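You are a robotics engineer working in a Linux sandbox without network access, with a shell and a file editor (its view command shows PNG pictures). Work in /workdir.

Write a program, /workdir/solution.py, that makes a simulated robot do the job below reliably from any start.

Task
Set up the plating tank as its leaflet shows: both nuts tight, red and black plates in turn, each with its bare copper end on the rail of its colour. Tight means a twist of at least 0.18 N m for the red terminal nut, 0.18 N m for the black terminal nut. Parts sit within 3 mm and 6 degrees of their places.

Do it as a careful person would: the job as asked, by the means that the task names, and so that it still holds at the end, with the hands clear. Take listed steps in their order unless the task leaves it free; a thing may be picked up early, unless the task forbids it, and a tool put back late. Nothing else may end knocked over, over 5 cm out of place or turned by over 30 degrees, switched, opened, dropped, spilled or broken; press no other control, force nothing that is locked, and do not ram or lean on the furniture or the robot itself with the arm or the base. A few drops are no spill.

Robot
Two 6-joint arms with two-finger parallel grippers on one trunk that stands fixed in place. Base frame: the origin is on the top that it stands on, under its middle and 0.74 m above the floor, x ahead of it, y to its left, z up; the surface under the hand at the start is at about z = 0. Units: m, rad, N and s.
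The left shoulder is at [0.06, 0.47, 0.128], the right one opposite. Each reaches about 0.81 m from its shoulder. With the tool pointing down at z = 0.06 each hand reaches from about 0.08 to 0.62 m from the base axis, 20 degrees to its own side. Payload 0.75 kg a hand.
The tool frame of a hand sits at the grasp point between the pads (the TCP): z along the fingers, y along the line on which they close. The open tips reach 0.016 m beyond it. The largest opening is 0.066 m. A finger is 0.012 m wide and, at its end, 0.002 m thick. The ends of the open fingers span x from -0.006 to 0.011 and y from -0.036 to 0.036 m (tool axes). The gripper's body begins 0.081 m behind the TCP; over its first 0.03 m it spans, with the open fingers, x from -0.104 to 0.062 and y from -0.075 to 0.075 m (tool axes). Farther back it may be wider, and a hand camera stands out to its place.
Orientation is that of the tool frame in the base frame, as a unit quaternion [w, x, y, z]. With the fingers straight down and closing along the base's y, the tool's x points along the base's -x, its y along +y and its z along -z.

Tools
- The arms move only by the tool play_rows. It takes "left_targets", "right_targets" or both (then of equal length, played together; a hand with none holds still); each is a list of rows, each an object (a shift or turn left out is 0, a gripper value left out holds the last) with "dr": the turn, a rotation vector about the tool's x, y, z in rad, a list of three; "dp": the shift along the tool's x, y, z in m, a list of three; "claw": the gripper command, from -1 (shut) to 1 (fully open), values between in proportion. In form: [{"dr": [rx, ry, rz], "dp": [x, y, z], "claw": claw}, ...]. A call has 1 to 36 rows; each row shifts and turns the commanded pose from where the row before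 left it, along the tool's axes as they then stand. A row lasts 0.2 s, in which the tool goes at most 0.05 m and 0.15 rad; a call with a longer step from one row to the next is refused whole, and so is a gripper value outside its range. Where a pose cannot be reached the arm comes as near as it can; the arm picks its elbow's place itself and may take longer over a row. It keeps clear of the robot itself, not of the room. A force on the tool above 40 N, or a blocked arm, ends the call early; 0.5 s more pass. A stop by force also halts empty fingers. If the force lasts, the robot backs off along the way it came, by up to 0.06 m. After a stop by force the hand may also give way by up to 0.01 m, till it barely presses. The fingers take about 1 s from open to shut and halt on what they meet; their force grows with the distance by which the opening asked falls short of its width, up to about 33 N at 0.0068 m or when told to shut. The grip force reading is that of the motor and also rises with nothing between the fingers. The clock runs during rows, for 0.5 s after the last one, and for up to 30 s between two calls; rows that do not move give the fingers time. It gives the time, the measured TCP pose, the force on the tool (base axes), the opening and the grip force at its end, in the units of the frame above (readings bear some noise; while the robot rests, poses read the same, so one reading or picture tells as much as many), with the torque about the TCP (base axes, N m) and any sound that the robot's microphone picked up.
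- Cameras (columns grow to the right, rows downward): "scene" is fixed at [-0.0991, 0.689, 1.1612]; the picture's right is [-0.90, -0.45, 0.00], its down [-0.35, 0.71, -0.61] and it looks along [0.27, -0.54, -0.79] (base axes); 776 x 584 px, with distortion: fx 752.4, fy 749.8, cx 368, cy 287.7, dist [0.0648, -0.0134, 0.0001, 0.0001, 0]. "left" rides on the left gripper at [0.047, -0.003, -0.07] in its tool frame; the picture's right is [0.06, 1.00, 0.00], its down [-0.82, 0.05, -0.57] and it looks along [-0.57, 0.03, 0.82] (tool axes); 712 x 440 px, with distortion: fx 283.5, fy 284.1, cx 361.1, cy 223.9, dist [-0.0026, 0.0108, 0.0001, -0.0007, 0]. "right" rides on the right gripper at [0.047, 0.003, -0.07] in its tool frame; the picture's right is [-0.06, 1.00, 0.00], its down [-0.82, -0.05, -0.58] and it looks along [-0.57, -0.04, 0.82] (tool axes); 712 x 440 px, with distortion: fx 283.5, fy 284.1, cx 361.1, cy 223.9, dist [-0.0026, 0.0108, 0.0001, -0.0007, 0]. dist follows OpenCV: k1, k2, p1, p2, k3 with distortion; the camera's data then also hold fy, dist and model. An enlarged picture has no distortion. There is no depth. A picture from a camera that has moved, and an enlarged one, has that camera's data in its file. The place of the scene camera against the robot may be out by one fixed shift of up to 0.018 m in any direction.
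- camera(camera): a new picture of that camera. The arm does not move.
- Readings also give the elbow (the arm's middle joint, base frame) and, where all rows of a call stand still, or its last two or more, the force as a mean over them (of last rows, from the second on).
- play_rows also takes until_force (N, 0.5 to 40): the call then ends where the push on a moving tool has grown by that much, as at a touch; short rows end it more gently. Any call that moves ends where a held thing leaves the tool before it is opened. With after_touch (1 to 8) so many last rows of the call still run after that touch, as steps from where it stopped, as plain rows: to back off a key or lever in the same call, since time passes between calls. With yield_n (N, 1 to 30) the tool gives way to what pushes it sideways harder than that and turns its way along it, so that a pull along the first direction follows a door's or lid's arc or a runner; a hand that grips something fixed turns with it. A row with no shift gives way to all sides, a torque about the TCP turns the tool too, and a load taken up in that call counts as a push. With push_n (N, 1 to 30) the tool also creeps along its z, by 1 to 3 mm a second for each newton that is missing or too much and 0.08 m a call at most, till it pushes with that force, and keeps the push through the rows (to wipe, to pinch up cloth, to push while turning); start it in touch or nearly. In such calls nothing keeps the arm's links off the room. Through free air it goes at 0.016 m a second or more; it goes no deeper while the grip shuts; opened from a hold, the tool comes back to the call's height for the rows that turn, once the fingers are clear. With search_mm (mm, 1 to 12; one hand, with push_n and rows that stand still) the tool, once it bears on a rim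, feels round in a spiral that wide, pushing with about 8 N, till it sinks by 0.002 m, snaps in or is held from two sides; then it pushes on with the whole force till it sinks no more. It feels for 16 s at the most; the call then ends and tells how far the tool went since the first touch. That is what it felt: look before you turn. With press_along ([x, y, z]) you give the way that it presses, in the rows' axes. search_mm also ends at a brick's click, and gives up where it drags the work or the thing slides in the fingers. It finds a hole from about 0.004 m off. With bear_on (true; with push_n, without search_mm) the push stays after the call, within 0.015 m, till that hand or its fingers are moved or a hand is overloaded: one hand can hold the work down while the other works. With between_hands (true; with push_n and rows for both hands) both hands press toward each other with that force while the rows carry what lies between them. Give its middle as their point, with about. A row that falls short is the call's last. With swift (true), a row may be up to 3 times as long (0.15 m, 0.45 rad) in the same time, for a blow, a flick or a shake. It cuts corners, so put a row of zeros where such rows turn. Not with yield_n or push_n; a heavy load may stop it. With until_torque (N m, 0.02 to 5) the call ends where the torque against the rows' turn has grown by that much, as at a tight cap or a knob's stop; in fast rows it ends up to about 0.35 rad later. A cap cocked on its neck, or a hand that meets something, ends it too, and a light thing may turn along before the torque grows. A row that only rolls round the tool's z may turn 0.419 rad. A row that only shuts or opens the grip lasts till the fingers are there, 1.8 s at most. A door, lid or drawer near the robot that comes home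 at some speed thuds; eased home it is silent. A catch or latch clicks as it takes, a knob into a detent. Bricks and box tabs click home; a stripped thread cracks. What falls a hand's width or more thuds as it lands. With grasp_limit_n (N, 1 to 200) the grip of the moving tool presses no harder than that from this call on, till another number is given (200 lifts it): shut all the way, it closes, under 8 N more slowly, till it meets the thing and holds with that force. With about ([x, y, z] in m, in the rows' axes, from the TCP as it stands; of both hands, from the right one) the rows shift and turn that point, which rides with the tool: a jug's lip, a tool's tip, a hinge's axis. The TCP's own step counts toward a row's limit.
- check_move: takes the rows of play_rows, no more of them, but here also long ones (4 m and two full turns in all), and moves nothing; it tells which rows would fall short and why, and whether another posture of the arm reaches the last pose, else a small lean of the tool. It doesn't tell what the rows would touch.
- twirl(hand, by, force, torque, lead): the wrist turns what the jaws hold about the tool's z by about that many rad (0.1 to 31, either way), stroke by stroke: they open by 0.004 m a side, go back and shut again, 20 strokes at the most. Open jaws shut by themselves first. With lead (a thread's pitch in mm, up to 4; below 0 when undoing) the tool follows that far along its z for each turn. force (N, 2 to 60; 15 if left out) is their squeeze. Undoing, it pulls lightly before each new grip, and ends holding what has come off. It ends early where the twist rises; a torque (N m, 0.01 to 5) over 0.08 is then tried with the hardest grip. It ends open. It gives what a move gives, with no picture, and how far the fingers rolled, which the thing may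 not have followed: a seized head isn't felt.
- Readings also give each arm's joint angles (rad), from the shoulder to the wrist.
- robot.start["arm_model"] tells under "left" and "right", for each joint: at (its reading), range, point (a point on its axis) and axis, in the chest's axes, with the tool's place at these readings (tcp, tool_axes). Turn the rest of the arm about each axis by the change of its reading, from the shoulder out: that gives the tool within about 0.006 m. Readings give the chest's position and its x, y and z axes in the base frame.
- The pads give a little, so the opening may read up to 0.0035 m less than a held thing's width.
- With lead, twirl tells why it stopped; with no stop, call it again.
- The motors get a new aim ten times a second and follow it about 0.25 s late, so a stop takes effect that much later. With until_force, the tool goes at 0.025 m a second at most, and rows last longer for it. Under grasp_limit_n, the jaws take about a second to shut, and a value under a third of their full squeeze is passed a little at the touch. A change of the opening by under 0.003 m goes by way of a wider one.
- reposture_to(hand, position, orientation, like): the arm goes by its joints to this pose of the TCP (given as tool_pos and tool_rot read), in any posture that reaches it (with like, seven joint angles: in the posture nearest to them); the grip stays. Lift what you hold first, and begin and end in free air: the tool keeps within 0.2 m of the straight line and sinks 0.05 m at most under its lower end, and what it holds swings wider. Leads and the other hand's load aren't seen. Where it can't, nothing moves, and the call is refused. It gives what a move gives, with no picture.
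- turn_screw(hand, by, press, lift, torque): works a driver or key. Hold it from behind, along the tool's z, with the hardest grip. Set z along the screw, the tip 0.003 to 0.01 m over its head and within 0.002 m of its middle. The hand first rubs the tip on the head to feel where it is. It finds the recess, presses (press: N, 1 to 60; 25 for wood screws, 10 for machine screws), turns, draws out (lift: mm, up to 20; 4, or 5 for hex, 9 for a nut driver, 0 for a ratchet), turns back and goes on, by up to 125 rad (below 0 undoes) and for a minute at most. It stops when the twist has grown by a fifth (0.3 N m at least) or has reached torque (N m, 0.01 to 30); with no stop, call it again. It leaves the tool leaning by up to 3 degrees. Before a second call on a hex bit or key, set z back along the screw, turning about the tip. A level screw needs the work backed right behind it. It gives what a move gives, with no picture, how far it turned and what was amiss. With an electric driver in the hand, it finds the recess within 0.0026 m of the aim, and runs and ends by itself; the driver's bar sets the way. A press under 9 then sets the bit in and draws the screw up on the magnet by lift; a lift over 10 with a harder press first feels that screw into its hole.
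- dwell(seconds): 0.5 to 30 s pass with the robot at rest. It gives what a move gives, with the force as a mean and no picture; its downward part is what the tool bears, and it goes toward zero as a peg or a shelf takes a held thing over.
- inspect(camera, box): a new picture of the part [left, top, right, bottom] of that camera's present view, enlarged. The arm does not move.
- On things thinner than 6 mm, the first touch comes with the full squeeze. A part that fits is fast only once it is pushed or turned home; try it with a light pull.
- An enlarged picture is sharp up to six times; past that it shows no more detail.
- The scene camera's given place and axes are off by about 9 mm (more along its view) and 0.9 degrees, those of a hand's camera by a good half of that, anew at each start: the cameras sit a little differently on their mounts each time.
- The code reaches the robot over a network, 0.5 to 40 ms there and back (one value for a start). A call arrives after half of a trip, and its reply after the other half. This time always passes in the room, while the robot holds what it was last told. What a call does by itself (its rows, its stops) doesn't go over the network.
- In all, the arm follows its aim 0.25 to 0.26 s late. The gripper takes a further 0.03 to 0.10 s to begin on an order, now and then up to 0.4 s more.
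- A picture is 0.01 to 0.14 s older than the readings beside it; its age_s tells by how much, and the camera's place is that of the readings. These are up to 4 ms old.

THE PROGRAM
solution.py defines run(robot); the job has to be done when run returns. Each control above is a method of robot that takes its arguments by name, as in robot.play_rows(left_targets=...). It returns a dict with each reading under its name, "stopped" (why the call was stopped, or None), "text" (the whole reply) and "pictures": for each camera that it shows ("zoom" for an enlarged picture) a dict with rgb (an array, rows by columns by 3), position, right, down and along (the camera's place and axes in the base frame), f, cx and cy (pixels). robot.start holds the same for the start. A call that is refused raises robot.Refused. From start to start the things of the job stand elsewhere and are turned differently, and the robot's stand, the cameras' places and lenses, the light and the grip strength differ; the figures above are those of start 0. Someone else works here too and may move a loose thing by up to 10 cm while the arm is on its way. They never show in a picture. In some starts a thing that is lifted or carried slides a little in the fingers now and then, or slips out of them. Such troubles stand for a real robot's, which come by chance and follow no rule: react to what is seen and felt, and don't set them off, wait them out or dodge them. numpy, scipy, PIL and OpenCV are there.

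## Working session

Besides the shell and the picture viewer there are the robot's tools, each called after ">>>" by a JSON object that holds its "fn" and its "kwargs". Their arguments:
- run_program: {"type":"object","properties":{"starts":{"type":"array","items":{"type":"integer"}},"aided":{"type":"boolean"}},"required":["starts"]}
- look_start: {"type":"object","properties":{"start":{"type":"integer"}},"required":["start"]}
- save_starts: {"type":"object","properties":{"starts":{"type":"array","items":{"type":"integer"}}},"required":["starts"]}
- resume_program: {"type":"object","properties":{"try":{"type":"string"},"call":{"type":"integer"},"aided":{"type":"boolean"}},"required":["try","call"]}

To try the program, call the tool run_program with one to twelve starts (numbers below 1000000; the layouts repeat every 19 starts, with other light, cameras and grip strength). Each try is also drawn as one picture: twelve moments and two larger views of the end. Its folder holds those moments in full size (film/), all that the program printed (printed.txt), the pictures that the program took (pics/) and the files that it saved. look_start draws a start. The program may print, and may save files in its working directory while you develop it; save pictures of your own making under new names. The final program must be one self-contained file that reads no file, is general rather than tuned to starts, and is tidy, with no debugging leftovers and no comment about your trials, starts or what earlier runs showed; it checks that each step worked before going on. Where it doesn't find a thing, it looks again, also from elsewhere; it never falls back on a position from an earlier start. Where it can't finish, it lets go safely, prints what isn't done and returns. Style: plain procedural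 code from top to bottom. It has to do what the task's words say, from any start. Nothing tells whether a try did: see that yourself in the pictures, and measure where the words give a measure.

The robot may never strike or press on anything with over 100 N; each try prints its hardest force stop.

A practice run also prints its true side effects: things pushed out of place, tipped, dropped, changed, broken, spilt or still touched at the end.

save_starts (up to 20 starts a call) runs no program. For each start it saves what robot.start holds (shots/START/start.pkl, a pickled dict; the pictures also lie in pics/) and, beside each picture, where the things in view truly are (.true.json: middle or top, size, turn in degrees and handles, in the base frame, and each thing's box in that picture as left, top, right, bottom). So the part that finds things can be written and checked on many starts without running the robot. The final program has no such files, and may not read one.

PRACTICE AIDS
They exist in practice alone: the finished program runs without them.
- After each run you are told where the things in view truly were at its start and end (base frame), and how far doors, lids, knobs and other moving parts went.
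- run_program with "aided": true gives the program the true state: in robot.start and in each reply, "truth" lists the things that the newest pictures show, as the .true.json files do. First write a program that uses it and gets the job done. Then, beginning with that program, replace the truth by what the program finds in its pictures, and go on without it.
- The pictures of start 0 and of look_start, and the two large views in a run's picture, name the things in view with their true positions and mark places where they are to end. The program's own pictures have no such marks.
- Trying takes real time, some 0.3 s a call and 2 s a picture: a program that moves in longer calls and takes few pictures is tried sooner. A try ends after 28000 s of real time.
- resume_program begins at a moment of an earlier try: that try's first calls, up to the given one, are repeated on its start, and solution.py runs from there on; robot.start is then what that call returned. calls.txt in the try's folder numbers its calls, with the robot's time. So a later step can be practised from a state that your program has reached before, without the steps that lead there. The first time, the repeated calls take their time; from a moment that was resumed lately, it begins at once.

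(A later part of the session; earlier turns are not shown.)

```bash
cd /workdir; ls -la; ls runs; cat exp_base.py exp_kin.py e4.py
```

```text
total 124
drwxr-xr-x  8 agent agent 4096 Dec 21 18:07 .
drwxr-xr-x 22 root  root  4096 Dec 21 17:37 ..
-rw-r--r--  1 agent agent 3800 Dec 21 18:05 ba.py
-rw-r--r--  1 agent agent 1435 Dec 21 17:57 dev.py
-rw-r--r--  1 agent agent 1308 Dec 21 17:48 e1.py
-rw-r--r--  1 agent agent 2496 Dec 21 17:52 e2.py
-rw-r--r--  1 agent agent 2687 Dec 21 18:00 e3.py
-rw-r--r--  1 agent agent 1215 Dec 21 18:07 e4.py
-rw-r--r--  1 agent agent 1718 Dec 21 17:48 exp_base.py
-rw-r--r--  1 agent agent 1908 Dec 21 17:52 exp_kin.py
-rw-r--r--  1 agent agent 1523 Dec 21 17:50 kin_test.py
-rw-r--r--  1 agent agent 4668 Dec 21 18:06 mod0.py
-rw-r--r--  1 agent agent  628 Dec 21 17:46 mont.py
drwxr-xr-x  2 agent agent 4096 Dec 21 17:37 pics
-rw-r--r--  1 agent agent  455 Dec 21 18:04 pm.py
drwxr-xr-x 10 agent agent 4096 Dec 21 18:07 runs
drwxr-xr-x 21 agent agent 4096 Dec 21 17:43 shots
-rw-r--r--  1 agent agent 4841 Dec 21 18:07 solution.py
drwxr-xr-x  2 agent agent 4096 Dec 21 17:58 src
drwxr-xr-x  3 agent agent 4096 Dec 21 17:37 start0
-rw-r--r--  1 agent agent  884 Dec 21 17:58 t1.py
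-rw-r--r--  1 agent agent  489 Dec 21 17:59 t2.py
-rw-r--r--  1 agent agent 1356 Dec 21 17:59 t3.py
-rw-r--r--  1 agent agent 1120 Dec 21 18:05 t4.py
-rw-r--r--  1 agent agent 1360 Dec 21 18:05 t5.py
-rw-r--r--  1 agent agent 1336 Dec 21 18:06 t6.py
drwxr-xr-x  2 agent agent 4096 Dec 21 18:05 v
-rw-r--r--  1 agent agent 6184 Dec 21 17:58 vis0.py
002_start1
003_start10
004_start5
005_start5
006_start5
007_start11
008_start11
008_start30
import numpy as np, cv2, pickle, time
from scipy.spatial.transform import Rotation as Rot
np.set_printoptions(precision=4, suppress=True, linewidth=200)
LOG=[]
S={}
def call(name, **kw):
    r=getattr(S['robot'],name)(**kw)
    if 'left_tool_pos' in r: S['r']=r
    LOG.append((name,kw,{k:(v if k!='pictures' else {c:{a:b for a,b in p.items() if a!='rgb'} for c,p in v.items()}) for k,v in r.items()}))
    return r
def T(p,R):
    M=np.eye(4); M[:3,:3]=R; M[:3,3]=p; return M
def read(h):
    r=S['r']; q=r[h+'_tool_rot']
    return T(r[h+'_tool_pos'],Rot.from_quat([q[1],q[2],q[3],q[0]]).as_matrix())
def down(yaw,lean=0):
    return Rot.from_euler('z',yaw,degrees=True).as_matrix()@np.diag([-1.,1,-1])@Rot.from_euler('y',-lean,degrees=True).as_matrix()
def rows_to(A,B,step=0.03,turn=0.12):
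    rv=Rot.from_matrix(A[:3,:3].T@B[:3,:3]).as_rotvec(); d=B[:3,3]-A[:3,3]
    n=int(max(1,np.ceil(np.linalg.norm(d)/step),np.ceil(np.linalg.norm(rv)/turn)))
    return [dict(dr=(rv/n).tolist(),dp=((A[:3,:3]@Rot.from_rotvec(rv*i/n).as_matrix()).T@d/n).tolist()) for i in range(n)]
def move(h,B,claw=None,step=0.03,**kw):
    rows=rows_to(read(h),B,step)
    if claw is not None: rows[0]['claw']=claw
    for i in range(0,len(rows),36): r=call('play_rows',**{h+'_targets':rows[i:i+36]},**kw)
    return r
def err(h,B):
    A=read(h); return np.r_[(A[:3,3]-B[:3,3])*1000,np.degrees(Rot.from_matrix(A[:3,:3]@B[:3,:3].T).as_rotvec())].round(2)
def run(robot):
    S['robot']=robot; S['r']=robot.start
    LOG.append(('start',{}, {k:(v if k!='pictures' else {c:{a:b for a,b in p.items() if a!='rgb'} for c,p in v.items()}) for k,v in robot.start.items()}))
    try: main(robot)
    finally: pickle.dump(LOG,open('log.pkl','wb'))
SIDE={'left':1.,'right':-1.}
LO=np.array([-3.054,-1.815,0.035,-3.054,-1.83,-3.054]); HI=np.array([3.054,1.2217,3.106,3.054,2.199,3.054])
def Rz(a): c,s=np.cos(a),np.sin(a); return np.array([[c,-s,0],[s,c,0],[0,0,1.]])
def Ry(a): c,s=np.cos(a),np.sin(a); return np.array([[c,0,s],[0,1.,0],[-s,0,c]])
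def fk(h,q):
    s=-SIDE[h]; R=Rz(s*q[0])@Ry(q[1]); p=np.array([.06,.47*SIDE[h],.128])+R@[.0595,0,.3]
    R=R@Ry(q[2]); p=p+R[:,2]*.3; R=R@Rz(s*q[3])@Ry(q[4])@Rz(s*q[5])
    return T(p+R[:,2]*.1998,R)
def ik(h,M):
    s=-SIDE[h]; w=M[:3,3]-.1998*M[:3,2]-[.06,.47*SIDE[h],.128]
    a=np.arctan2(w[1],w[0]); r=np.hypot(w[0],w[1]); d=np.linalg.norm(w); L=np.hypot(.0595,.3); o=np.arctan2(.0595,.3)
    c=(d*d-L*L-.09)/(2*L*.3)
    if abs(c)>1: return None
    e=np.arccos(c); q1=np.arctan2(r,w[2])-np.arctan2(.3*np.sin(e),L+.3*np.cos(e))-o; q2=e+o
    W=(Rz(a)@Ry(q1+q2)).T@M[:3,:3]
    return np.array([s*a,q1,q2,s*np.arctan2(W[1,2],W[0,2]),np.arccos(np.clip(W[2,2],-1,1)),s*np.arctan2(W[2,1],-W[2,0])])
C={}
def cmd(h):
    if h not in C: C[h]=read(h)
    return C[h]
def play(h,poses,claw=None,**kw):
    rows=[]; A=cmd(h)
    for B in poses:
        rows+=rows_to(A,B,0.045,0.14); A=B
    if claw is not None: rows[0]['claw']=claw
    for i in range(0,len(rows),36): r=call('play_rows',**{h+'_targets':rows[i:i+36]},**kw)
    C[h]=A
    if r['stopped']: print('STOPPED',r['stopped']); C[h]=read(h)
    return r
def jmove(h,B,claw=None):
    q0,q1=ik(h,cmd(h)),ik(h,B); n=int(np.ceil(max(np.abs(q1-q0).max()/.12,np.linalg.norm(B[:3,3]-cmd(h)[:3,3])/.04,1)))
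    return play(h,[fk(h,q0+(q1-q0)*(i+1)/n) for i in range(n)],claw)
def ok(h,B):
    q=ik(h,B); return q is not None and (q>LO+.05).all() and (q<HI-.05).all() and q[2]>.4
def look_pose(target,yaw,lean,dist,ang=18):
    R=down(yaw,lean); d=R@[-np.sin(np.radians(ang)),0,np.cos(np.radians(ang))]
    return T(np.array(target)-dist*d-R@[.047,0,-.07],R)
DATA=[]
def snap(h,tag,box=[60,0,652,366]):
    r=call('inspect',camera=h,box=box); z=r['pictures']['zoom']
    DATA.append((h,tag,z,{k:v for k,v in S['r'].items() if k!='pictures'},cmd(h).copy()))
def go(h,B,claw=None):
    assert ok(h,B),(h,B); jmove(h,B,claw); play(h,[B]*2)
def main(robot):
    go('right',T([.25,-.4,.25],down(0)))
    for h,s in (('left',1),('right',-1)):
        go(h,T([.23,.1*s,.25],down(0)))
        for y,yaw,lean,d in [(.08,0,0,.17),(.08,-45,0,.2),(.08,-90,0,.17),(0,-90,15,.2),(-.08,-90,30,.2),(-.05,-60,25,.18),(0,90,-25,.18),(.08,90,0,.2),(.08,45,0,.16),(.08,0,-25,.2),(.08,0,20,.2),(.1,-170,0,.16),(.03,-130,0,.18)]:
            B=look_pose([.244-.14*y*s,y*s,.1],yaw*s,lean,d)
            if not ok(h,B): print('skip',h,y,yaw); continue
            go(h,B); snap(h,'A')
        B=T([.24,.06*s,.18],down(0)); go(h,B); q=ik(h,B)
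        for a in (-1.6,-.8,0,.8,1.6):
            go(h,fk(h,q+[0,0,0,0,0,a])); snap(h,'C')
        go(h,B)
        if h=='left':
          for j in range(6):
            for sg in (1,-1):
                play(h,[fk(h,q+np.eye(6)[j]*sg*.06)]*2+[B]*3); snap(h,f'B{j}{sg}')
        go(h,T([.25,.35*s,.25],down(0)))
    pickle.dump(DATA,open('data.pkl','wb'))
```

```bash
cd /workdir; cat vis0.py mod0.py ba.py dev.py mont.py
```

```text
import numpy as np, cv2
from scipy.spatial import ConvexHull
from scipy.spatial.transform import Rotation as Rot
NAMES=['red','copper','orange','yellow','green','blue','black','grey','white','steel','any','mask']
CID={n:i for i,n in enumerate(NAMES)}
# mean and spread of log(r/g), log(g/b), log brightness
TONE=np.array([[1.15,.1,5.0,.3,.25,.6],[.65,.75,5.0,.22,.3,.6],[.7,1.1,5.3,.22,.4,.5],[.2,1.6,5.2,.2,.5,.5],[-1,.6,4.7,.4,.3,.6],[-.6,-.6,4.9,.35,.3,.6],
 [0,0,3.7,.2,.2,.55],[0,0,4.6,.12,.12,.5],[.03,.08,5.3,.12,.15,.4],[0,0,4.8,.2,.2,1.2],[0,0,4.5,9,9,9],[0,0,4.5,9,9,9]])
def likeness(rgb,k):
    l=np.log(rgb+8.); f=np.stack([l[...,0]-l[...,1],l[...,1]-l[...,2],l.max(-1)],-1)
    z=(f-TONE[k][...,:3])/TONE[k][...,3:]
    return np.exp(-.5*(np.maximum(abs(z)-.7,0)**2).sum(-1))
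def pose(p=(0,0,0),R=np.eye(3)):
    M=np.eye(4); M[:3,:3]=R; M[:3,3]=p; return M
def at(M,P): return np.asarray(P)@M[:3,:3].T+M[:3,3]
inv=np.linalg.inv
def box(x0,x1,y0,y1,z0,z1): return [(x,y,z) for x in (x0,x1) for y in (y0,y1) for z in (z0,z1)]
def lathe(x,y,rings,n=24):
    a=np.arange(n)*2*np.pi/n
    return [(x+r*np.cos(t),y+r*np.sin(t),z) for r,z in rings for t in a]
def build(solids,step=3,topo=None):
    rows=[];planes=[];first=[];tp=[]
    for i,(c,pts) in enumerate(solids):
        V=np.array(pts,float)/1000
        if topo is not None:
            idx=topo['tp'][i]; rows.append(V[idx[:,0].astype(int)]*(1-idx[:,2:])+V[idx[:,1].astype(int)]*idx[:,2:]); continue
        h=ConvexHull(V); eq=h.equations; first.append(len(planes)); planes+=list(np.unique(eq.round(6),axis=0)); t_=[]
        for f,tri in enumerate(h.simplices):
            for k,g in enumerate(h.neighbors[f]):
                if g>f and eq[f,:3]@eq[g,:3]<.99999:
                    ia,ib=np.delete(tri,k); a,b=V[ia],V[ib]; L=np.linalg.norm(b-a); n=max(1,round(L*1000/step))
                    if L<.0004: continue
                    for t in (np.arange(n)+.5)/n: rows.append(np.r_[a+(b-a)*t,(b-a)/L,eq[f,:3],eq[g,:3],i,L/n]); t_.append((ia,ib,t))
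        tp.append(np.array(t_))
    if topo is not None: return np.vstack(rows)
    r=np.array(rows)
    return dict(P=r[:,:3],T=r[:,3:6],N1=r[:,6:9],N2=r[:,9:12],solid=r[:,12].astype(int),L=r[:,13],planes=np.array(planes),first=np.array(first),colour=np.array([CID[c] for c,_ in solids]),tp=tp)
def camera_of(p):
    R=Rot.from_matrix(np.array([p['right'],p['down'],p['along']]).T).as_matrix()
    return pose(p['position'],R)
def cast(model,o,D):
    pl=model['planes']; den=D@pl[:,:3].T; den[abs(den)<1e-12]=1e-12; t=-(pl[:,:3]@o+pl[:,3])/den
    tin=np.maximum.reduceat(np.where(den<0,t,-1e9),model['first'],1); tout=np.minimum.reduceat(np.where(den>0,t,1e9),model['first'],1)
    tin=np.where((tin<tout)&(tout>0),tin,np.inf); k=tin.argmin(1)
    return tin[np.arange(len(D)),k],k
def project(p,X): return X[...,:2]/X[...,2:]*p['f']+[p['cx'],p['cy']]
def outline(p,model,M,others=(),gap=1.5):
    "M: model in camera frame"
    o=inv(M)[:3,3]; D=model['P']-o
    i=np.flatnonzero((model['N1']*D).sum(1)*(model['N2']*D).sum(1)<0)
    X=at(M,model['P'][i]); uv=project(p,X); H,W=p['rgb'].shape[:2]
    i=i[(X[:,2]>.01)&(uv>3).all(1)&(uv<[W-4,H-4]).all(1)]
    D=D[i]; m=np.cross(model['T'][i],D); m*=np.sign((m*(model['N1'][i]+model['N2'][i])).sum(1))[:,None]/np.linalg.norm(m,axis=1)[:,None]
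    d=np.linalg.norm(D,axis=1)[:,None]*gap/p['f']; rays=np.vstack([D-m*d,D+m*d]); n=len(i)
    t,k=cast(model,o,rays); col=np.where(np.isfinite(t),model['colour'][k],-1); k=np.where(np.isfinite(t),k,-1)
    for mo,Mo in others:
        A=inv(Mo)@M; t2,k2=cast(mo,at(A,o),rays@A[:3,:3].T); near=t2<t; t=np.where(near,t2,t); col=np.where(near,mo['colour'][k2],col); k=np.where(near,-1,k)
    own=model['colour'][model['solid'][i]]
    keep=(k[:n]==model['solid'][i])&(col[n:]!=own)&(col[n:]!=CID['mask'])&(own!=CID['mask'])&((t[n:]>.93)|(k[n:]>=0))
    i=i[keep]; nrm=(m[keep]@M[:3,:3].T)[:,:2]; nrm/=np.linalg.norm(nrm,axis=1)[:,None]
    return i,nrm,own[keep],col[n:][keep]
def find_edges(p,uv,nrm,cin,cout,R):
    s=np.arange(-R-2,R+2.1,1.); tan=nrm[:,::-1]*[1,-1]
    Q=uv[:,None]+nrm[:,None]*s[:,None]
    prof=sum(cv2.remap(p['img'],(Q+tan[:,None]*j).astype('f4'),None,cv2.INTER_LINEAR,borderMode=cv2.BORDER_REPLICATE) for j in (-1.5,0,1.5))/3
    g=np.linalg.norm(prof[:,2:]-prof[:,:-2],axis=2)
    a,b=prof[:,:-4],prof[:,4:]
    fin=likeness(a,cin[:,None]); fo=np.where((cout>=0)[:,None],likeness(b,cout[:,None]),1)*np.where((cin<CID['grey'])[:,None],1-.7*likeness(b,cin[:,None]),1)
    g0,g1,g2=g[:,:-2],g[:,1:-1],g[:,2:]
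    sc=g1/(g1+25)*fin*(.15+.85*fo)*((g1>=g0)&(g1>g2)&(g1>7))*np.exp(-.7*(s[2:-2]/R)**2)
    j=sc.argmax(1); r=np.arange(len(j)); g0,g1,g2=g0[r,j],g1[r,j],g2[r,j]
    off=s[2:-2][j]+np.clip(.5*(g0-g2)/(g0-2*g1+g2-1e-6),-.5,.5)
    return off,sc[r,j]
def twist(x): return pose(x[:3],Rot.from_rotvec(x[3:]).as_matrix())
def untwist(M): return np.r_[M[:3,3],Rot.from_matrix(M[:3,:3]).as_rotvec()]
def fit(p,model,M0,sig,others=(),ranges=(16,12,8,5,3,3),start=None):
    M=M0.copy() if start is None else start.copy(); Pr=np.diag(1/np.array(sig)**2)
    for R in ranges:
        i,nrm,cin,cout=outline(p,model,M,others); P=model['P'][i]
        if len(i)<6: return M,0,None
        uv=project(p,at(M,P)); off,sc=find_edges(p,uv,nrm,cin,cout,R); tgt=uv+nrm*off[:,None]
        w0=np.minimum(sc/.3,1)*(sc>.04)*np.minimum(model['L'][i]/.003,1)
        for it in range(6):
            X=at(M,P); u=project(p,X); r=((tgt-u)*nrm).sum(1)
            g=np.c_[nrm,-(nrm*X[:,:2]).sum(1)/X[:,2]]*p['f']/X[:,2:]@M[:3,:3]; J=np.c_[g,np.cross(P,g)]
            w=w0/(1+(r/max(.5,R/3*.7**it))**2)**2
            H=J.T@(J*w[:,None])+Pr; M=M@twist(np.linalg.solve(H,J.T@(w*r)-Pr@untwist(inv(M0)@M)))
    L=model['L'][i]
    return M,(L*((abs(r)<1.2)&(sc>.08))).sum()/L.sum(),dict(i=i,nrm=nrm,tgt=tgt,w=w,r=r,sc=sc,H=H,u=u,cin=cin)
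def draw(im,d,z=1):
    for u,t,r,s in zip(d['u'],d['tgt'],d['r'],d['sc']):
        cv2.circle(im,(int((u[0]+.5)*z*16-8),int((u[1]+.5)*z*16-8)),16,(0,255,0) if abs(r)<1.2 and s>.08 else (255,0,255),-1,cv2.LINE_AA,4)
def prep(p,gain=(1,1,1)):
    p['img']=(p['rgb']*np.array(gain)).astype('f4'); p['C']=camera_of(p); return p
from vis0 import *
TP=dict(ox=124,oy=60,ix=96,iy=40,th=6,dth=10,sx=90,s0=44.6,s1=60,px=104,py=50,pr=3,ph=9,ptr=1.7,pth=12,sr=3,sh=11,str=2,sth=13,bx=-107.3,br=7.7,mx=107,my=18,mr=5.7,nx=107,ny=-18,nr=3.7,z0=-95,z1=-85,Bx=130,By=62)
def tank(q):
    s=[]
    for g in (1,-1):
        s+=[('grey',box(-q['ox'],q['ox'],g*q['iy'],g*q['oy'],-q['th'],0)),('grey',box(g*q['ix'],g*q['ox'],-q['iy'],q['iy'],-q['dth'],0)),
            ('red' if g>0 else 'black',box(-q['sx'],q['sx'],g*q['s0'],g*q['s1'],-.05,.1)),
            ('steel',lathe(-q['px'],g*q['py'],[(q['pr'],0),(q['pr'],q['ph']),(q['ptr'],q['pth'])],16)),
            ('steel',lathe(q['px'],g*q['py'],[(q['sr'],0),(q['sr'],q['sh']),(q['str'],q['sth'])],16))]
    for x,y,r in ((q['bx'],0,q['br']),(q['mx'],q['my'],q['mr']),(q['nx'],q['ny'],q['nr'])): s.append(('any',lathe(x,y,[(r,-.05),(r,.05)])))
    s.append(('white',box(-q['Bx'],q['Bx'],-q['By'],q['By'],q['z0'],q['z1'])))
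    return s
RP=dict(L=114,w=7,t=4,hx=104,hr=3.6,pitch=24,g=4.4,bw=7,h=13,ch=10,cg=6.5,e=86.4,ce=86.4)
def rail(q,c='black'):
    s=[('copper',box(-q['L'],q['L'],-q['w'],q['w'],0,q['t']))]
    for g in (1,-1):
        s.append(('any',lathe(g*q['hx'],0,[(q['hr'],q['t']-.05),(q['hr'],q['t']+.05)],16)))
        for k in range(4):
            a=k*q['pitch']; b=(k+1)*q['pitch']
            prof=[(a+q['g'],q['t']),(a+q['g'],q['ch']),(a+q['cg'],q['h'])]+([(b-q['g'],q['t']),(b-q['g'],q['ch']),(b-q['cg'],q['h'])] if k<3 else [(q['e'],q['t']),(q['ce'],q['h'])])
            s.append((c,[(g*x,y,z) for x,z in prof for y in (-q['bw'],q['bw'])]))
    return s
def turned(pts,order): return [tuple(p[i] for i in order) for p in pts]
SP=dict(x=89,y=32,r=5,rx=-89,rr=4.5,c0=95,c1=120.5,cr=6.5,ctr=5,top=122)
def sparger(q):
    s=[]
    for g in (1,-1):
        s+=[('grey',turned(lathe(g*q['y'],5,[(q['r'],-q['x']-4),(q['r'],q['x']+4)],16),(2,0,1))),('grey',turned(lathe(g*q['x'],5,[(q['r'],-q['y']-4),(q['r'],q['y']+4)],16),(0,2,1)))]
    return s+[('grey',lathe(q['rx'],0,[(q['rr'],8),(q['rr'],q['c0'])],16)),('blue',lathe(q['rx'],0,[(q['cr'],q['c0']),(q['cr'],q['c1']),(q['ctr'],q['top'])]))]
PP=dict(L=62,w=4,t=6,s=-30,sw=4,tx=16,tw=4,th=26,bev=1,bx=33,bw=1.5,b=-70)
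def plate(q,c='red',body=True):
    b=q['bev']
    return [('copper',box(q['s'],q['L'],-q['w'],q['w'],0,q['t'])),('white',box(-q['L'],q['s'],-q['sw'],q['sw'],0,q['t'])),
      (c,box(-q['tx'],q['tx'],-q['tw']+b/2,q['tw']-b/2,q['t'],q['th']-b/2)+box(-q['tx']+b/2,q['tx']-b/2,-q['tw'],q['tw'],q['t'],q['th']-b/2)+box(-q['tx']+b,q['tx']-b,-q['tw']+b,q['tw']-b,q['t'],q['th']))]+([('any',box(-q['bx'],q['bx'],-q['bw'],q['bw'],q['b'],0))] if body else [])
QP=dict(r0=10,r1=7.5,r2=8,s0=7,s1=3,s2=5,c=64,bev=1.5,x0=0,x1=-55,x2=-105,top=90,bb=1)
def probes(q):
    s=[]
    for k,c in enumerate(('orange','yellow','green')):
        r=q[f'r{k}']; s+=[(c,lathe(q[f'x{k}'],0,[(r-q['bb'],q['c']),(r,q['c']+q['bb']),(r,q['top']-q['bev']),(r-q['bev'],q['top'])])),('steel',lathe(q[f'x{k}'],0,[(q[f's{k}'],q.get('hz',40)),(q[f's{k}'],q['c'])],16))]
    return s
NP=dict(r=12.8,z0=5,z1=17,hr=3.2,br=7)
def nut(q,c='red'):
    return [(c,lathe(0,0,[(q['r'],q['z0']),(q['r'],q['z1'])])),('any',lathe(0,0,[(q['hr'],q['z1']-.05),(q['hr'],q['z1']+.05)],16))]
FP=dict(x0=-5,x1=5,z=16,zb=16,t=1.5,y0=0,xa=14.5,xb=-23,ia=3.5,ib=3.5,oa=17,xi=14.5)
def fingers(q,w=66):
    s=[]
    for g in (1,-1):
        pts=[(q['x0'],q['y0'],q['zb']),(q['x1'],q['y0'],q['z']),(q['x0'],q['y0']+q['t'],q['zb']),(q['x1'],q['y0']+q['t'],q['z']),(q['xa'],q['ia'],-30),(q['xa'],q['oa'],-30),(q['xb'],q['ib'],-30),(q['xb'],q['oa'],-30)]
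        s.append(('black',[(x,g*(y+w/2),z) for x,y,z in pts]))
        s.append(('mask',[(x,g*(y+w/2),z) for x,z in [(14,-28),(22,-36),(25,-46),(22,-55),(-20,-28.5),(-32,-50),(-25,-75),(15,-75)] for y in (3,24)]))
    return s
def plate2(q,c='red'):
    s=plate(q,c,False); b=q['b']
    return s+[('black',[(x*g,y,z) for g in (1,-1) for y in (-q['bw'],q['bw']) for x,z in ((q['bx'],0),(q['bx'],b+q['cz']),(q['bx']-q['cx'],b))])]
def rack(q):
    return [(c,[(x,y+32*(3-k),z) for x,y,z in pts]) for k in range(7) for c,pts in plate(q,'red' if k<4 else 'black',False)]
def nut2(q,c='red'):
    return [(c,lathe(0,0,[(q['r']-q['b0'],q['z0']),(q['r'],q['z0']+q['b0']),(q['r'],q['z1']-q['b1']),(q['r']-q['b1'],q['z1'])])),(c,lathe(0,0,[(q['br'],0),(q['br'],q['z0'])])),
       ('any',lathe(0,0,[(q['hr'],q['z1']-.05),(q['hr'],q['z1']+.05)],16)),('any',lathe(0,0,[(q['hb'],-.05),(q['hb'],.05)],16))]
def probe(q,c='yellow'):
    return [(c,lathe(0,0,[(q['r'],q['c']),(q['r'],90-q['bz']),(q['r']-q['bev'],90)])),('steel',lathe(0,0,[(q['tr'],q['z0']),(q['s'],q['tz']),(q['s'],q['c'])],16))]
from dev import *
from vis0 import *
def adjust(fn,q,free,views,ranges=(8,6,4,3,3),step=3,sig=3.,psig=[.02]*3+[.2]*3,verbose=True):
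    "views: list of dict(p=,M=,others=, kw=) ; fn(q,**kw)"
    q=dict(q); q0=dict(q); n=len(free)
    for v in views: v.setdefault('M0',v['M'].copy())
    for R in ranges:
        data=[];cache={}
        for v in views:
            kw=v.get('kw',{}); key=str(kw)
            if key not in cache:
                m=build(fn(q,**kw),step); dP=[]
                for k in free:
                    q2=dict(q); q2[k]+=.01; dP.append((build(fn(q2,**kw),topo=m)-m['P'])/.01)
                cache[key]=m,np.stack(dP,-1)
            m,dP=cache[key]
            p=v['p']; i,nrm,cin,cout=outline(p,m,v['M'],v.get('others',())); uv=project(p,at(v['M'],m['P'][i]))
            off,sc=find_edges(p,uv,nrm,cin,cout,R)
            data.append((m['P'][i],dP[i],nrm,uv+nrm*off[:,None],sc,np.minimum(sc/.3,1)*(sc>.04)*np.minimum(m['L'][i]/.003,1),cin))
        x=np.zeros(n)
        for it in range(8):
            G=[v.get('g',k) for k,v in enumerate(views)]; ug=sorted(set(G),key=G.index); G=[ug.index(g) for g in G]; N=n+6*len(ug); H=np.zeros((N,N)); b=np.zeros(N); H[:n,:n]=np.eye(n)/sig**2; b[:n]=-(x+np.array([q[k]-q0[k] for k in free]))/sig**2; allr=[]
            for k,(v,(P,dP,nrm,tgt,sc,w0,cin)) in enumerate(zip(views,data)):
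                M=v['M']; p=v['p']; P=P+dP@x; X=at(M,P); u=project(p,X); r=((tgt-u)*nrm).sum(1)
                g=np.c_[nrm,-(nrm*X[:,:2]).sum(1)/X[:,2]]*p['f']/X[:,2:]@M[:3,:3]
                J=np.c_[np.einsum('ni,nik->nk',g,dP),g,np.cross(P,g)]; w=w0/(1+(r/max(.7,R/2*.75**it))**2)**2
                idx=np.r_[np.arange(n),n+6*G[k]+np.arange(6)]; H[np.ix_(idx,idx)]+=J.T@(J*w[:,None]); b[idx]+=J.T@(w*r)
                Pr=np.diag(1/np.array(v.get('psig',psig))**2)/G.count(G[k]); H[np.ix_(idx[n:],idx[n:])]+=Pr; b[idx[n:]]-=Pr@untwist(inv(v['M0'])@M)
                v['d']=dict(u=u,tgt=tgt,r=r,sc=sc,cin=cin,nrm=nrm); allr.append(r[sc>.08])
            d=np.linalg.solve(H,b); x+=d[:n]
            for k,v in enumerate(views): v['M']=v['M']@twist(d[n+6*G[k]:n+6*G[k]+6])
        for k,dx in zip(free,x): q[k]+=dx
    sd=np.sqrt(np.diag(np.linalg.inv(H)))[:n]*.5; allr=np.concatenate(allr)
    if verbose: print('median|r|',np.median(abs(allr)).round(3),'inl',(abs(allr)<1).mean().round(2)); print(', '.join(f'{k}={q[k]:.2f}({s:.2f})' for k,s in zip(free,sd)))
    return q
def sheet(views,out,cols=2,crop=None,z=1):
    ims=[]
    for v in views:
        im=v['p']['rgb'][:,:,::-1].copy(); im=cv2.resize(im,None,fx=z,fy=z,interpolation=cv2.INTER_CUBIC)
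        if v.get('d'): draw(im,v['d'],z)
        if crop:
            c=(np.median(v['d']['u'],0)*z).astype(int); im=cv2.getRectSubPix(im,crop,(float(c[0]),float(c[1])))
        ims.append(im)
    H=max(i.shape[0] for i in ims); W=max(i.shape[1] for i in ims); ims=[np.pad(i,((0,H-i.shape[0]),(0,W-i.shape[1]),(0,0))) for i in ims]
    while len(ims)%cols: ims.append(ims[0]*0)
    cv2.imwrite(out,np.vstack([np.hstack(ims[i:i+cols]) for i in range(0,len(ims),cols)]))
def multi(p,m,M0,sig,r=.012,others=(),n=3):
    best=None
    for dx in np.linspace(-r,r,n):
      for dy in np.linspace(-r,r,n):
        M,q,d=fit(p,m,M0,sig,others,ranges=(20,12,8,5,3),start=pose([dx,dy,0])@M0)
        if best is None or q>best[1]: best=M,q,d
    return best
def Z(p,yaw): return pose(p,Rot.from_euler('z',yaw,degrees=True).as_matrix())

def undist(p):
    if 'dist' in p:
        K=np.array([[p['f'],0,p['cx']],[0,p['fy'],p['cy']],[0,0,1]]); K2=K.copy(); K2[1,1]=p['f']
        p=dict(p); p['rgb']=cv2.undistort(p['rgb'],K,np.array(p['dist']),None,K2); del p['dist']
    return p
def tool(r,h):
    q=r[h+'_tool_rot']; return pose(r[h+'_tool_pos'],Rot.from_quat([q[1],q[2],q[3],q[0]]).as_matrix())
import numpy as np, cv2, json, pickle, glob
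from scipy.spatial.transform import Rotation as Rot
np.set_printoptions(precision=4, suppress=True, linewidth=200)
def loadpic(f):
    f=f[:-4] if f.endswith('.png') else f
    d=json.load(open(f+'.json')); d['rgb']=cv2.imread(f+'.png')[:,:,::-1].copy()
    for k in ('position','right','down','along','dist'):
        if k in d: d[k]=np.array(d[k],float)
    return d
def truth(s):
    seen={}
    for c in ['scene','left','right']:
        for t in json.load(open(f'/workdir/shots/{s%19}/pics/000_{c}.true.json'))['things']: seen[(t['name'],tuple(t['centre']))]=t
    return list(seen.values())
def rect(p,c,yaw,z,hx,hy,res=4):
    xs=np.arange(-hx*res,hx*res)/res/1000; ys=-np.arange(-hy*res,hy*res)/res/1000
    X,Y=np.meshgrid(xs,ys); a=np.radians(yaw)
    P=np.stack([c[0]+X*np.cos(a)-Y*np.sin(a),c[1]+X*np.sin(a)+Y*np.cos(a),X*0+z],-1)-p['position']
    d=P@p['along']; u=P@p['right']/d*p['f']+p['cx']; v=P@p['down']/d*p['f']+p['cy']
    im=cv2.remap(p['rgb'][:,:,::-1].copy(),u.astype('f4'),v.astype('f4'),cv2.INTER_CUBIC); im=np.clip(im*1.5,0,255).astype('u1')
    o=im.copy()
    for x in range(-hx//10*10,hx,10): cv2.line(o,((x+hx)*res,0),((x+hx)*res,2*hy*res),(255,255,0) if x%50==0 else (200,200,200),1)
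    for y in range(-hy//10*10,hy,10): cv2.line(o,(0,(y+hy)*res),(2*hx*res,(y+hy)*res),(255,255,0) if y%50==0 else (200,200,200),1)
    return cv2.addWeighted(o,.35,im,.65,0)
import cv2,sys,numpy as np
# usage: mont.py out cols width files...
out,cols,w=sys.argv[1],int(sys.argv[2]),int(sys.argv[3]); fs=sys.argv[4:]
ims=[]
for f in fs:
    im=cv2.imread(f); h=int(im.shape[0]*w/im.shape[1]); im=cv2.resize(im,(w,h),interpolation=cv2.INTER_AREA if w<im.shape[1] else cv2.INTER_CUBIC)
    cv2.putText(im,f.split('/')[-1][:-4],(4,14),0,0.45,(0,255,255),1); ims.append(im)
H=max(i.shape[0] for i in ims)
ims=[np.pad(i,((0,H-i.shape[0]),(0,0),(0,0))) for i in ims]
while len(ims)%cols: ims.append(np.zeros_like(ims[0]))
cv2.imwrite(out,np.vstack([np.hstack(ims[i:i+cols]) for i in range(0,len(ims),cols)]))
```

```bash
cd /workdir; cat t5.py t6.py; ls runs/008_start11 runs/008_start11/pics | head -30; cat runs/008_start11/printed.txt | head; cat shots/11/pics/000_scene.true.json | head -c 2500
```

```text
from ba import *
from mod0 import *
import vis0
vis0.TONE[CID['black']]=[0,0,3.9,.3,.3,.7]
V=[]
for s in range(19):
    r=pickle.load(open(f'shots/{s}/start.pkl','rb'))
    for h in ('left','right'):
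        p=prep(undist(r['pictures'][h])); M0=inv(p['C'])@tool(r,h); w=r[h+'_gripper_width']*1000
        if s<3: print(inv(M0)[:3,3]*1000,Rot.from_matrix(inv(M0)[:3,:3]).as_rotvec(degrees=True))
        M,q,d=multi(p,build(fingers(FP,w),2),M0,[.004]*3+[.015]*3,.003); V.append(dict(p=p,M=M,M0=M0,kw=dict(w=w),g=(s,h),q=q))
for h in ('left','right'):
    first=None
    for c in (1,.5,0,-.4,-.75):
        p,r=pickle.load(open(f'runs/007_start11/fing_{h}_{c}.pkl','rb')); p=prep(p); M0=inv(p['C'])@tool(r,h); w=r[h+'_gripper_width']*1000
        if first is None: first=multi(p,build(fingers(FP,w),2),M0,[.004]*3+[.015]*3,.003)[0],M0
        V.append(dict(p=p,M=first[0].copy(),M0=first[1],kw=dict(w=w),g=h))
q=adjust(fingers,FP,['x0','x1','z','zb','t','y0','xa','xb','ia','ib','oa'],V,ranges=(14,10,8,6,4,3,3),step=2,psig=[.003]*3+[.008]*3)
E=np.array([untwist(inv(v['M'])@v['M0']) for v in V]); E2=np.array([np.r_[inv(v['M'])[:3,3]-inv(v['M0'])[:3,3]] for v in V])*1000
print(E2.mean(0),E2.std(0),np.degrees(E[:,3:]).mean(0),np.degrees(E[:,3:]).std(0)); print(np.c_[E2,np.degrees(E[:,3:])][[22,38,23,43,0,1,2,3]])
sheet([V[i] for i in (0,5,40,46)],'v/a.png')
from t3 import *
import vis0
def pk(t): 
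    p,r=pickle.load(open(f'runs/007_start11/{t}.pkl','rb')); return prep(p,(1,1,1.05)),r
PP.update(cx=3,cz=5,bx=38,bw=1.5,b=-70,t=7)
W=Z([.318,-.111,.084],-11)
V=gather(rack,PP,[(pic(n,'r'),W,{}) for n in (191,195,198,201,205,208)]+[(sc('011'),W,{})],n=5,r=.014)
q=adjust(rack,PP,['w','t','s','sw','tx','tw','th','bev'],V,step=2); V1=V
its=[]
for t in ('side_plate','side_plate2'):
    p,r=pk(t); its.append((p,tool(r,'right')@pose([0,0,.018],np.diag([-1.,1,-1])),{}))
V=gather(plate2,q,its,n=7,r=.03,sig=[.02]*3+[.1]*3)
q=adjust(plate2,q,['bx','bw','b','cx','cz','t','th'],V,ranges=(10,8,6,4,3),step=2); V2=V
NP.update(z0=7,b0=.7,b1=.7,hb=3.2)
W=pose([.462,.283,.013],Rot.from_euler('y',90,degrees=True).as_matrix())@pose([0,0,-.0085])
its=[(pk(f'nut{i}')[0],W,{}) for i in range(4)]+[(pic(178),Z([.407,.104,0],0),{}),(pic(178),Z([.409,.192,0],0),dict(c='black'))]
V=gather(nut2,NP,its,n=9,r=.02,sig=[.01]*3+[.1]*3)
adjust(nut2,NP,['z0','z1','b0','b1','br','hr','hb'],V,step=2); V3=V
Q=dict(r=7.4,c=60,bz=2,bev=1,tr=1.5,z0=0,tz=3,s=3)
p,r=pk('side_probe2'); V=gather(probe,Q,[(p,tool(r,'left')@pose([0,0,.08],np.diag([-1.,1,-1])),{})],n=9,r=.025,sig=[.02]*3+[.1]*3)
adjust(probe,Q,['r','c','bz','bev','tr','tz','s'],V,step=2)
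sheet([V2[0],V2[1],V3[0],V3[1],V3[4],V[0]],'v/a.png',3,(600,560),2)
runs/008_start11:
calls.txt
data.pkl
film
film.png
log.pkl
pics
printed.txt
solution.py

runs/008_start11/pics:
000_left.json
000_left.png
000_right.json
000_right.png
000_scene.json
000_scene.png
008_zoom.json
008_zoom.png
011_zoom.json
011_zoom.png
015_zoom.json
015_zoom.png
018_zoom.json
018_zoom.png
021_zoom.json
021_zoom.png
025_zoom.json
025_zoom.png
029_zoom.json
{"time_s": 0.0, "things": [{"name": "plating tank", "centre": [0.244, 0.0, 0.054], "size": [0.26, 0.124, 0.108], "yaw": -82.0, "tilt": 0, "foot_top_z": [0.0, 0.108], "box": [314, 269, 470, 387]}, {"name": "air sparger", "centre": [0.265, 0.27, 0.069], "size": [0.188, 0.074, 0.122], "yaw": -1.0, "tilt": 0, "foot_top_z": [0.008, 0.13], "box": [222, 298, 270, 399]}, {"name": "red bus rail", "centre": [0.317, 0.484, 0.011], "size": [0.228, 0.014, 0.013], "yaw": 81.0, "tilt": 2, "foot_top_z": [0.0, 0.022], "box": [63, 336, 189, 348]}, {"name": "black bus rail", "centre": [0.431, 0.335, 0.017], "size": [0.228, 0.014, 0.013], "yaw": 0.0, "tilt": 5, "foot_top_z": [0.0, 0.033], "box": [192, 223, 206, 299]}, {"name": "anode plate", "centre": [0.272, -0.184, 0.062], "size": [0.008, 0.124, 0.096], "yaw": -100.0, "tilt": 0, "foot_top_z": [0.014, 0.11], "box": [483, 258, 494, 323]}, {"name": "cathode plate", "centre": [0.25, -0.31, 0.062], "size": [0.008, 0.124, 0.096], "yaw": -100.0, "tilt": 0, "foot_top_z": [0.014, 0.11], "box": [551, 258, 568, 323]}, {"name": "anode plate", "centre": [0.267, -0.216, 0.062], "size": [0.008, 0.124, 0.096], "yaw": -100.0, "tilt": 0, "foot_top_z": [0.014, 0.11], "box": [500, 258, 513, 323]}, {"name": "cathode plate", "centre": [0.245, -0.342, 0.062], "size": [0.008, 0.124, 0.096], "yaw": -100.0, "tilt": 0, "foot_top_z":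 [0.014, 0.11], "box": [568, 258, 586, 322]}, {"name": "anode plate", "centre": [0.261, -0.247, 0.062], "size": [0.008, 0.124, 0.096], "yaw": -100.0, "tilt": 0, "foot_top_z": [0.014, 0.11], "box": [517, 258, 531, 323]}, {"name": "cathode plate", "centre": [0.239, -0.373, 0.062], "size": [0.008, 0.124, 0.096], "yaw": -100.0, "tilt": 0, "foot_top_z": [0.014, 0.11], "box": [585, 258, 604, 322]}, {"name": "anode plate", "centre": [0.256, -0.279, 0.062], "size": [0.008, 0.124, 0.096], "yaw": -100.0, "tilt": 0, "foot_top_z": [0.014, 0.11], "box": [534, 258, 549, 323]}, {"name": "immersion heater", "centre": [0.339, 0.196, 0.053], "size": [0.02, 0.02, 0.09], "yaw": -91.0, "tilt": 0, "foot_top_z": [0.008, 0.098], "box": [269, 282, 282, 301]}, {"name": "stem thermometer", "centre": [0.285, 0.197, 0.053], "size": [0.015, 0.015, 0.09], "yaw": -91.0, "tilt": 0, "foot_top_z": [0.008, 0.098], "box": [274, 312, 284, 327]}, {"name": "reference probe", "centre": [0.235, 0.198, 0.053], "size": [0.016, 0.016, 0.09], "yaw": -91.0, "tilt": 0, "foot_top_z": [0.008, 0.098], "box": [277, 338, 287, 354]}, {"name": "red terminal nut", "centre": [0.
```

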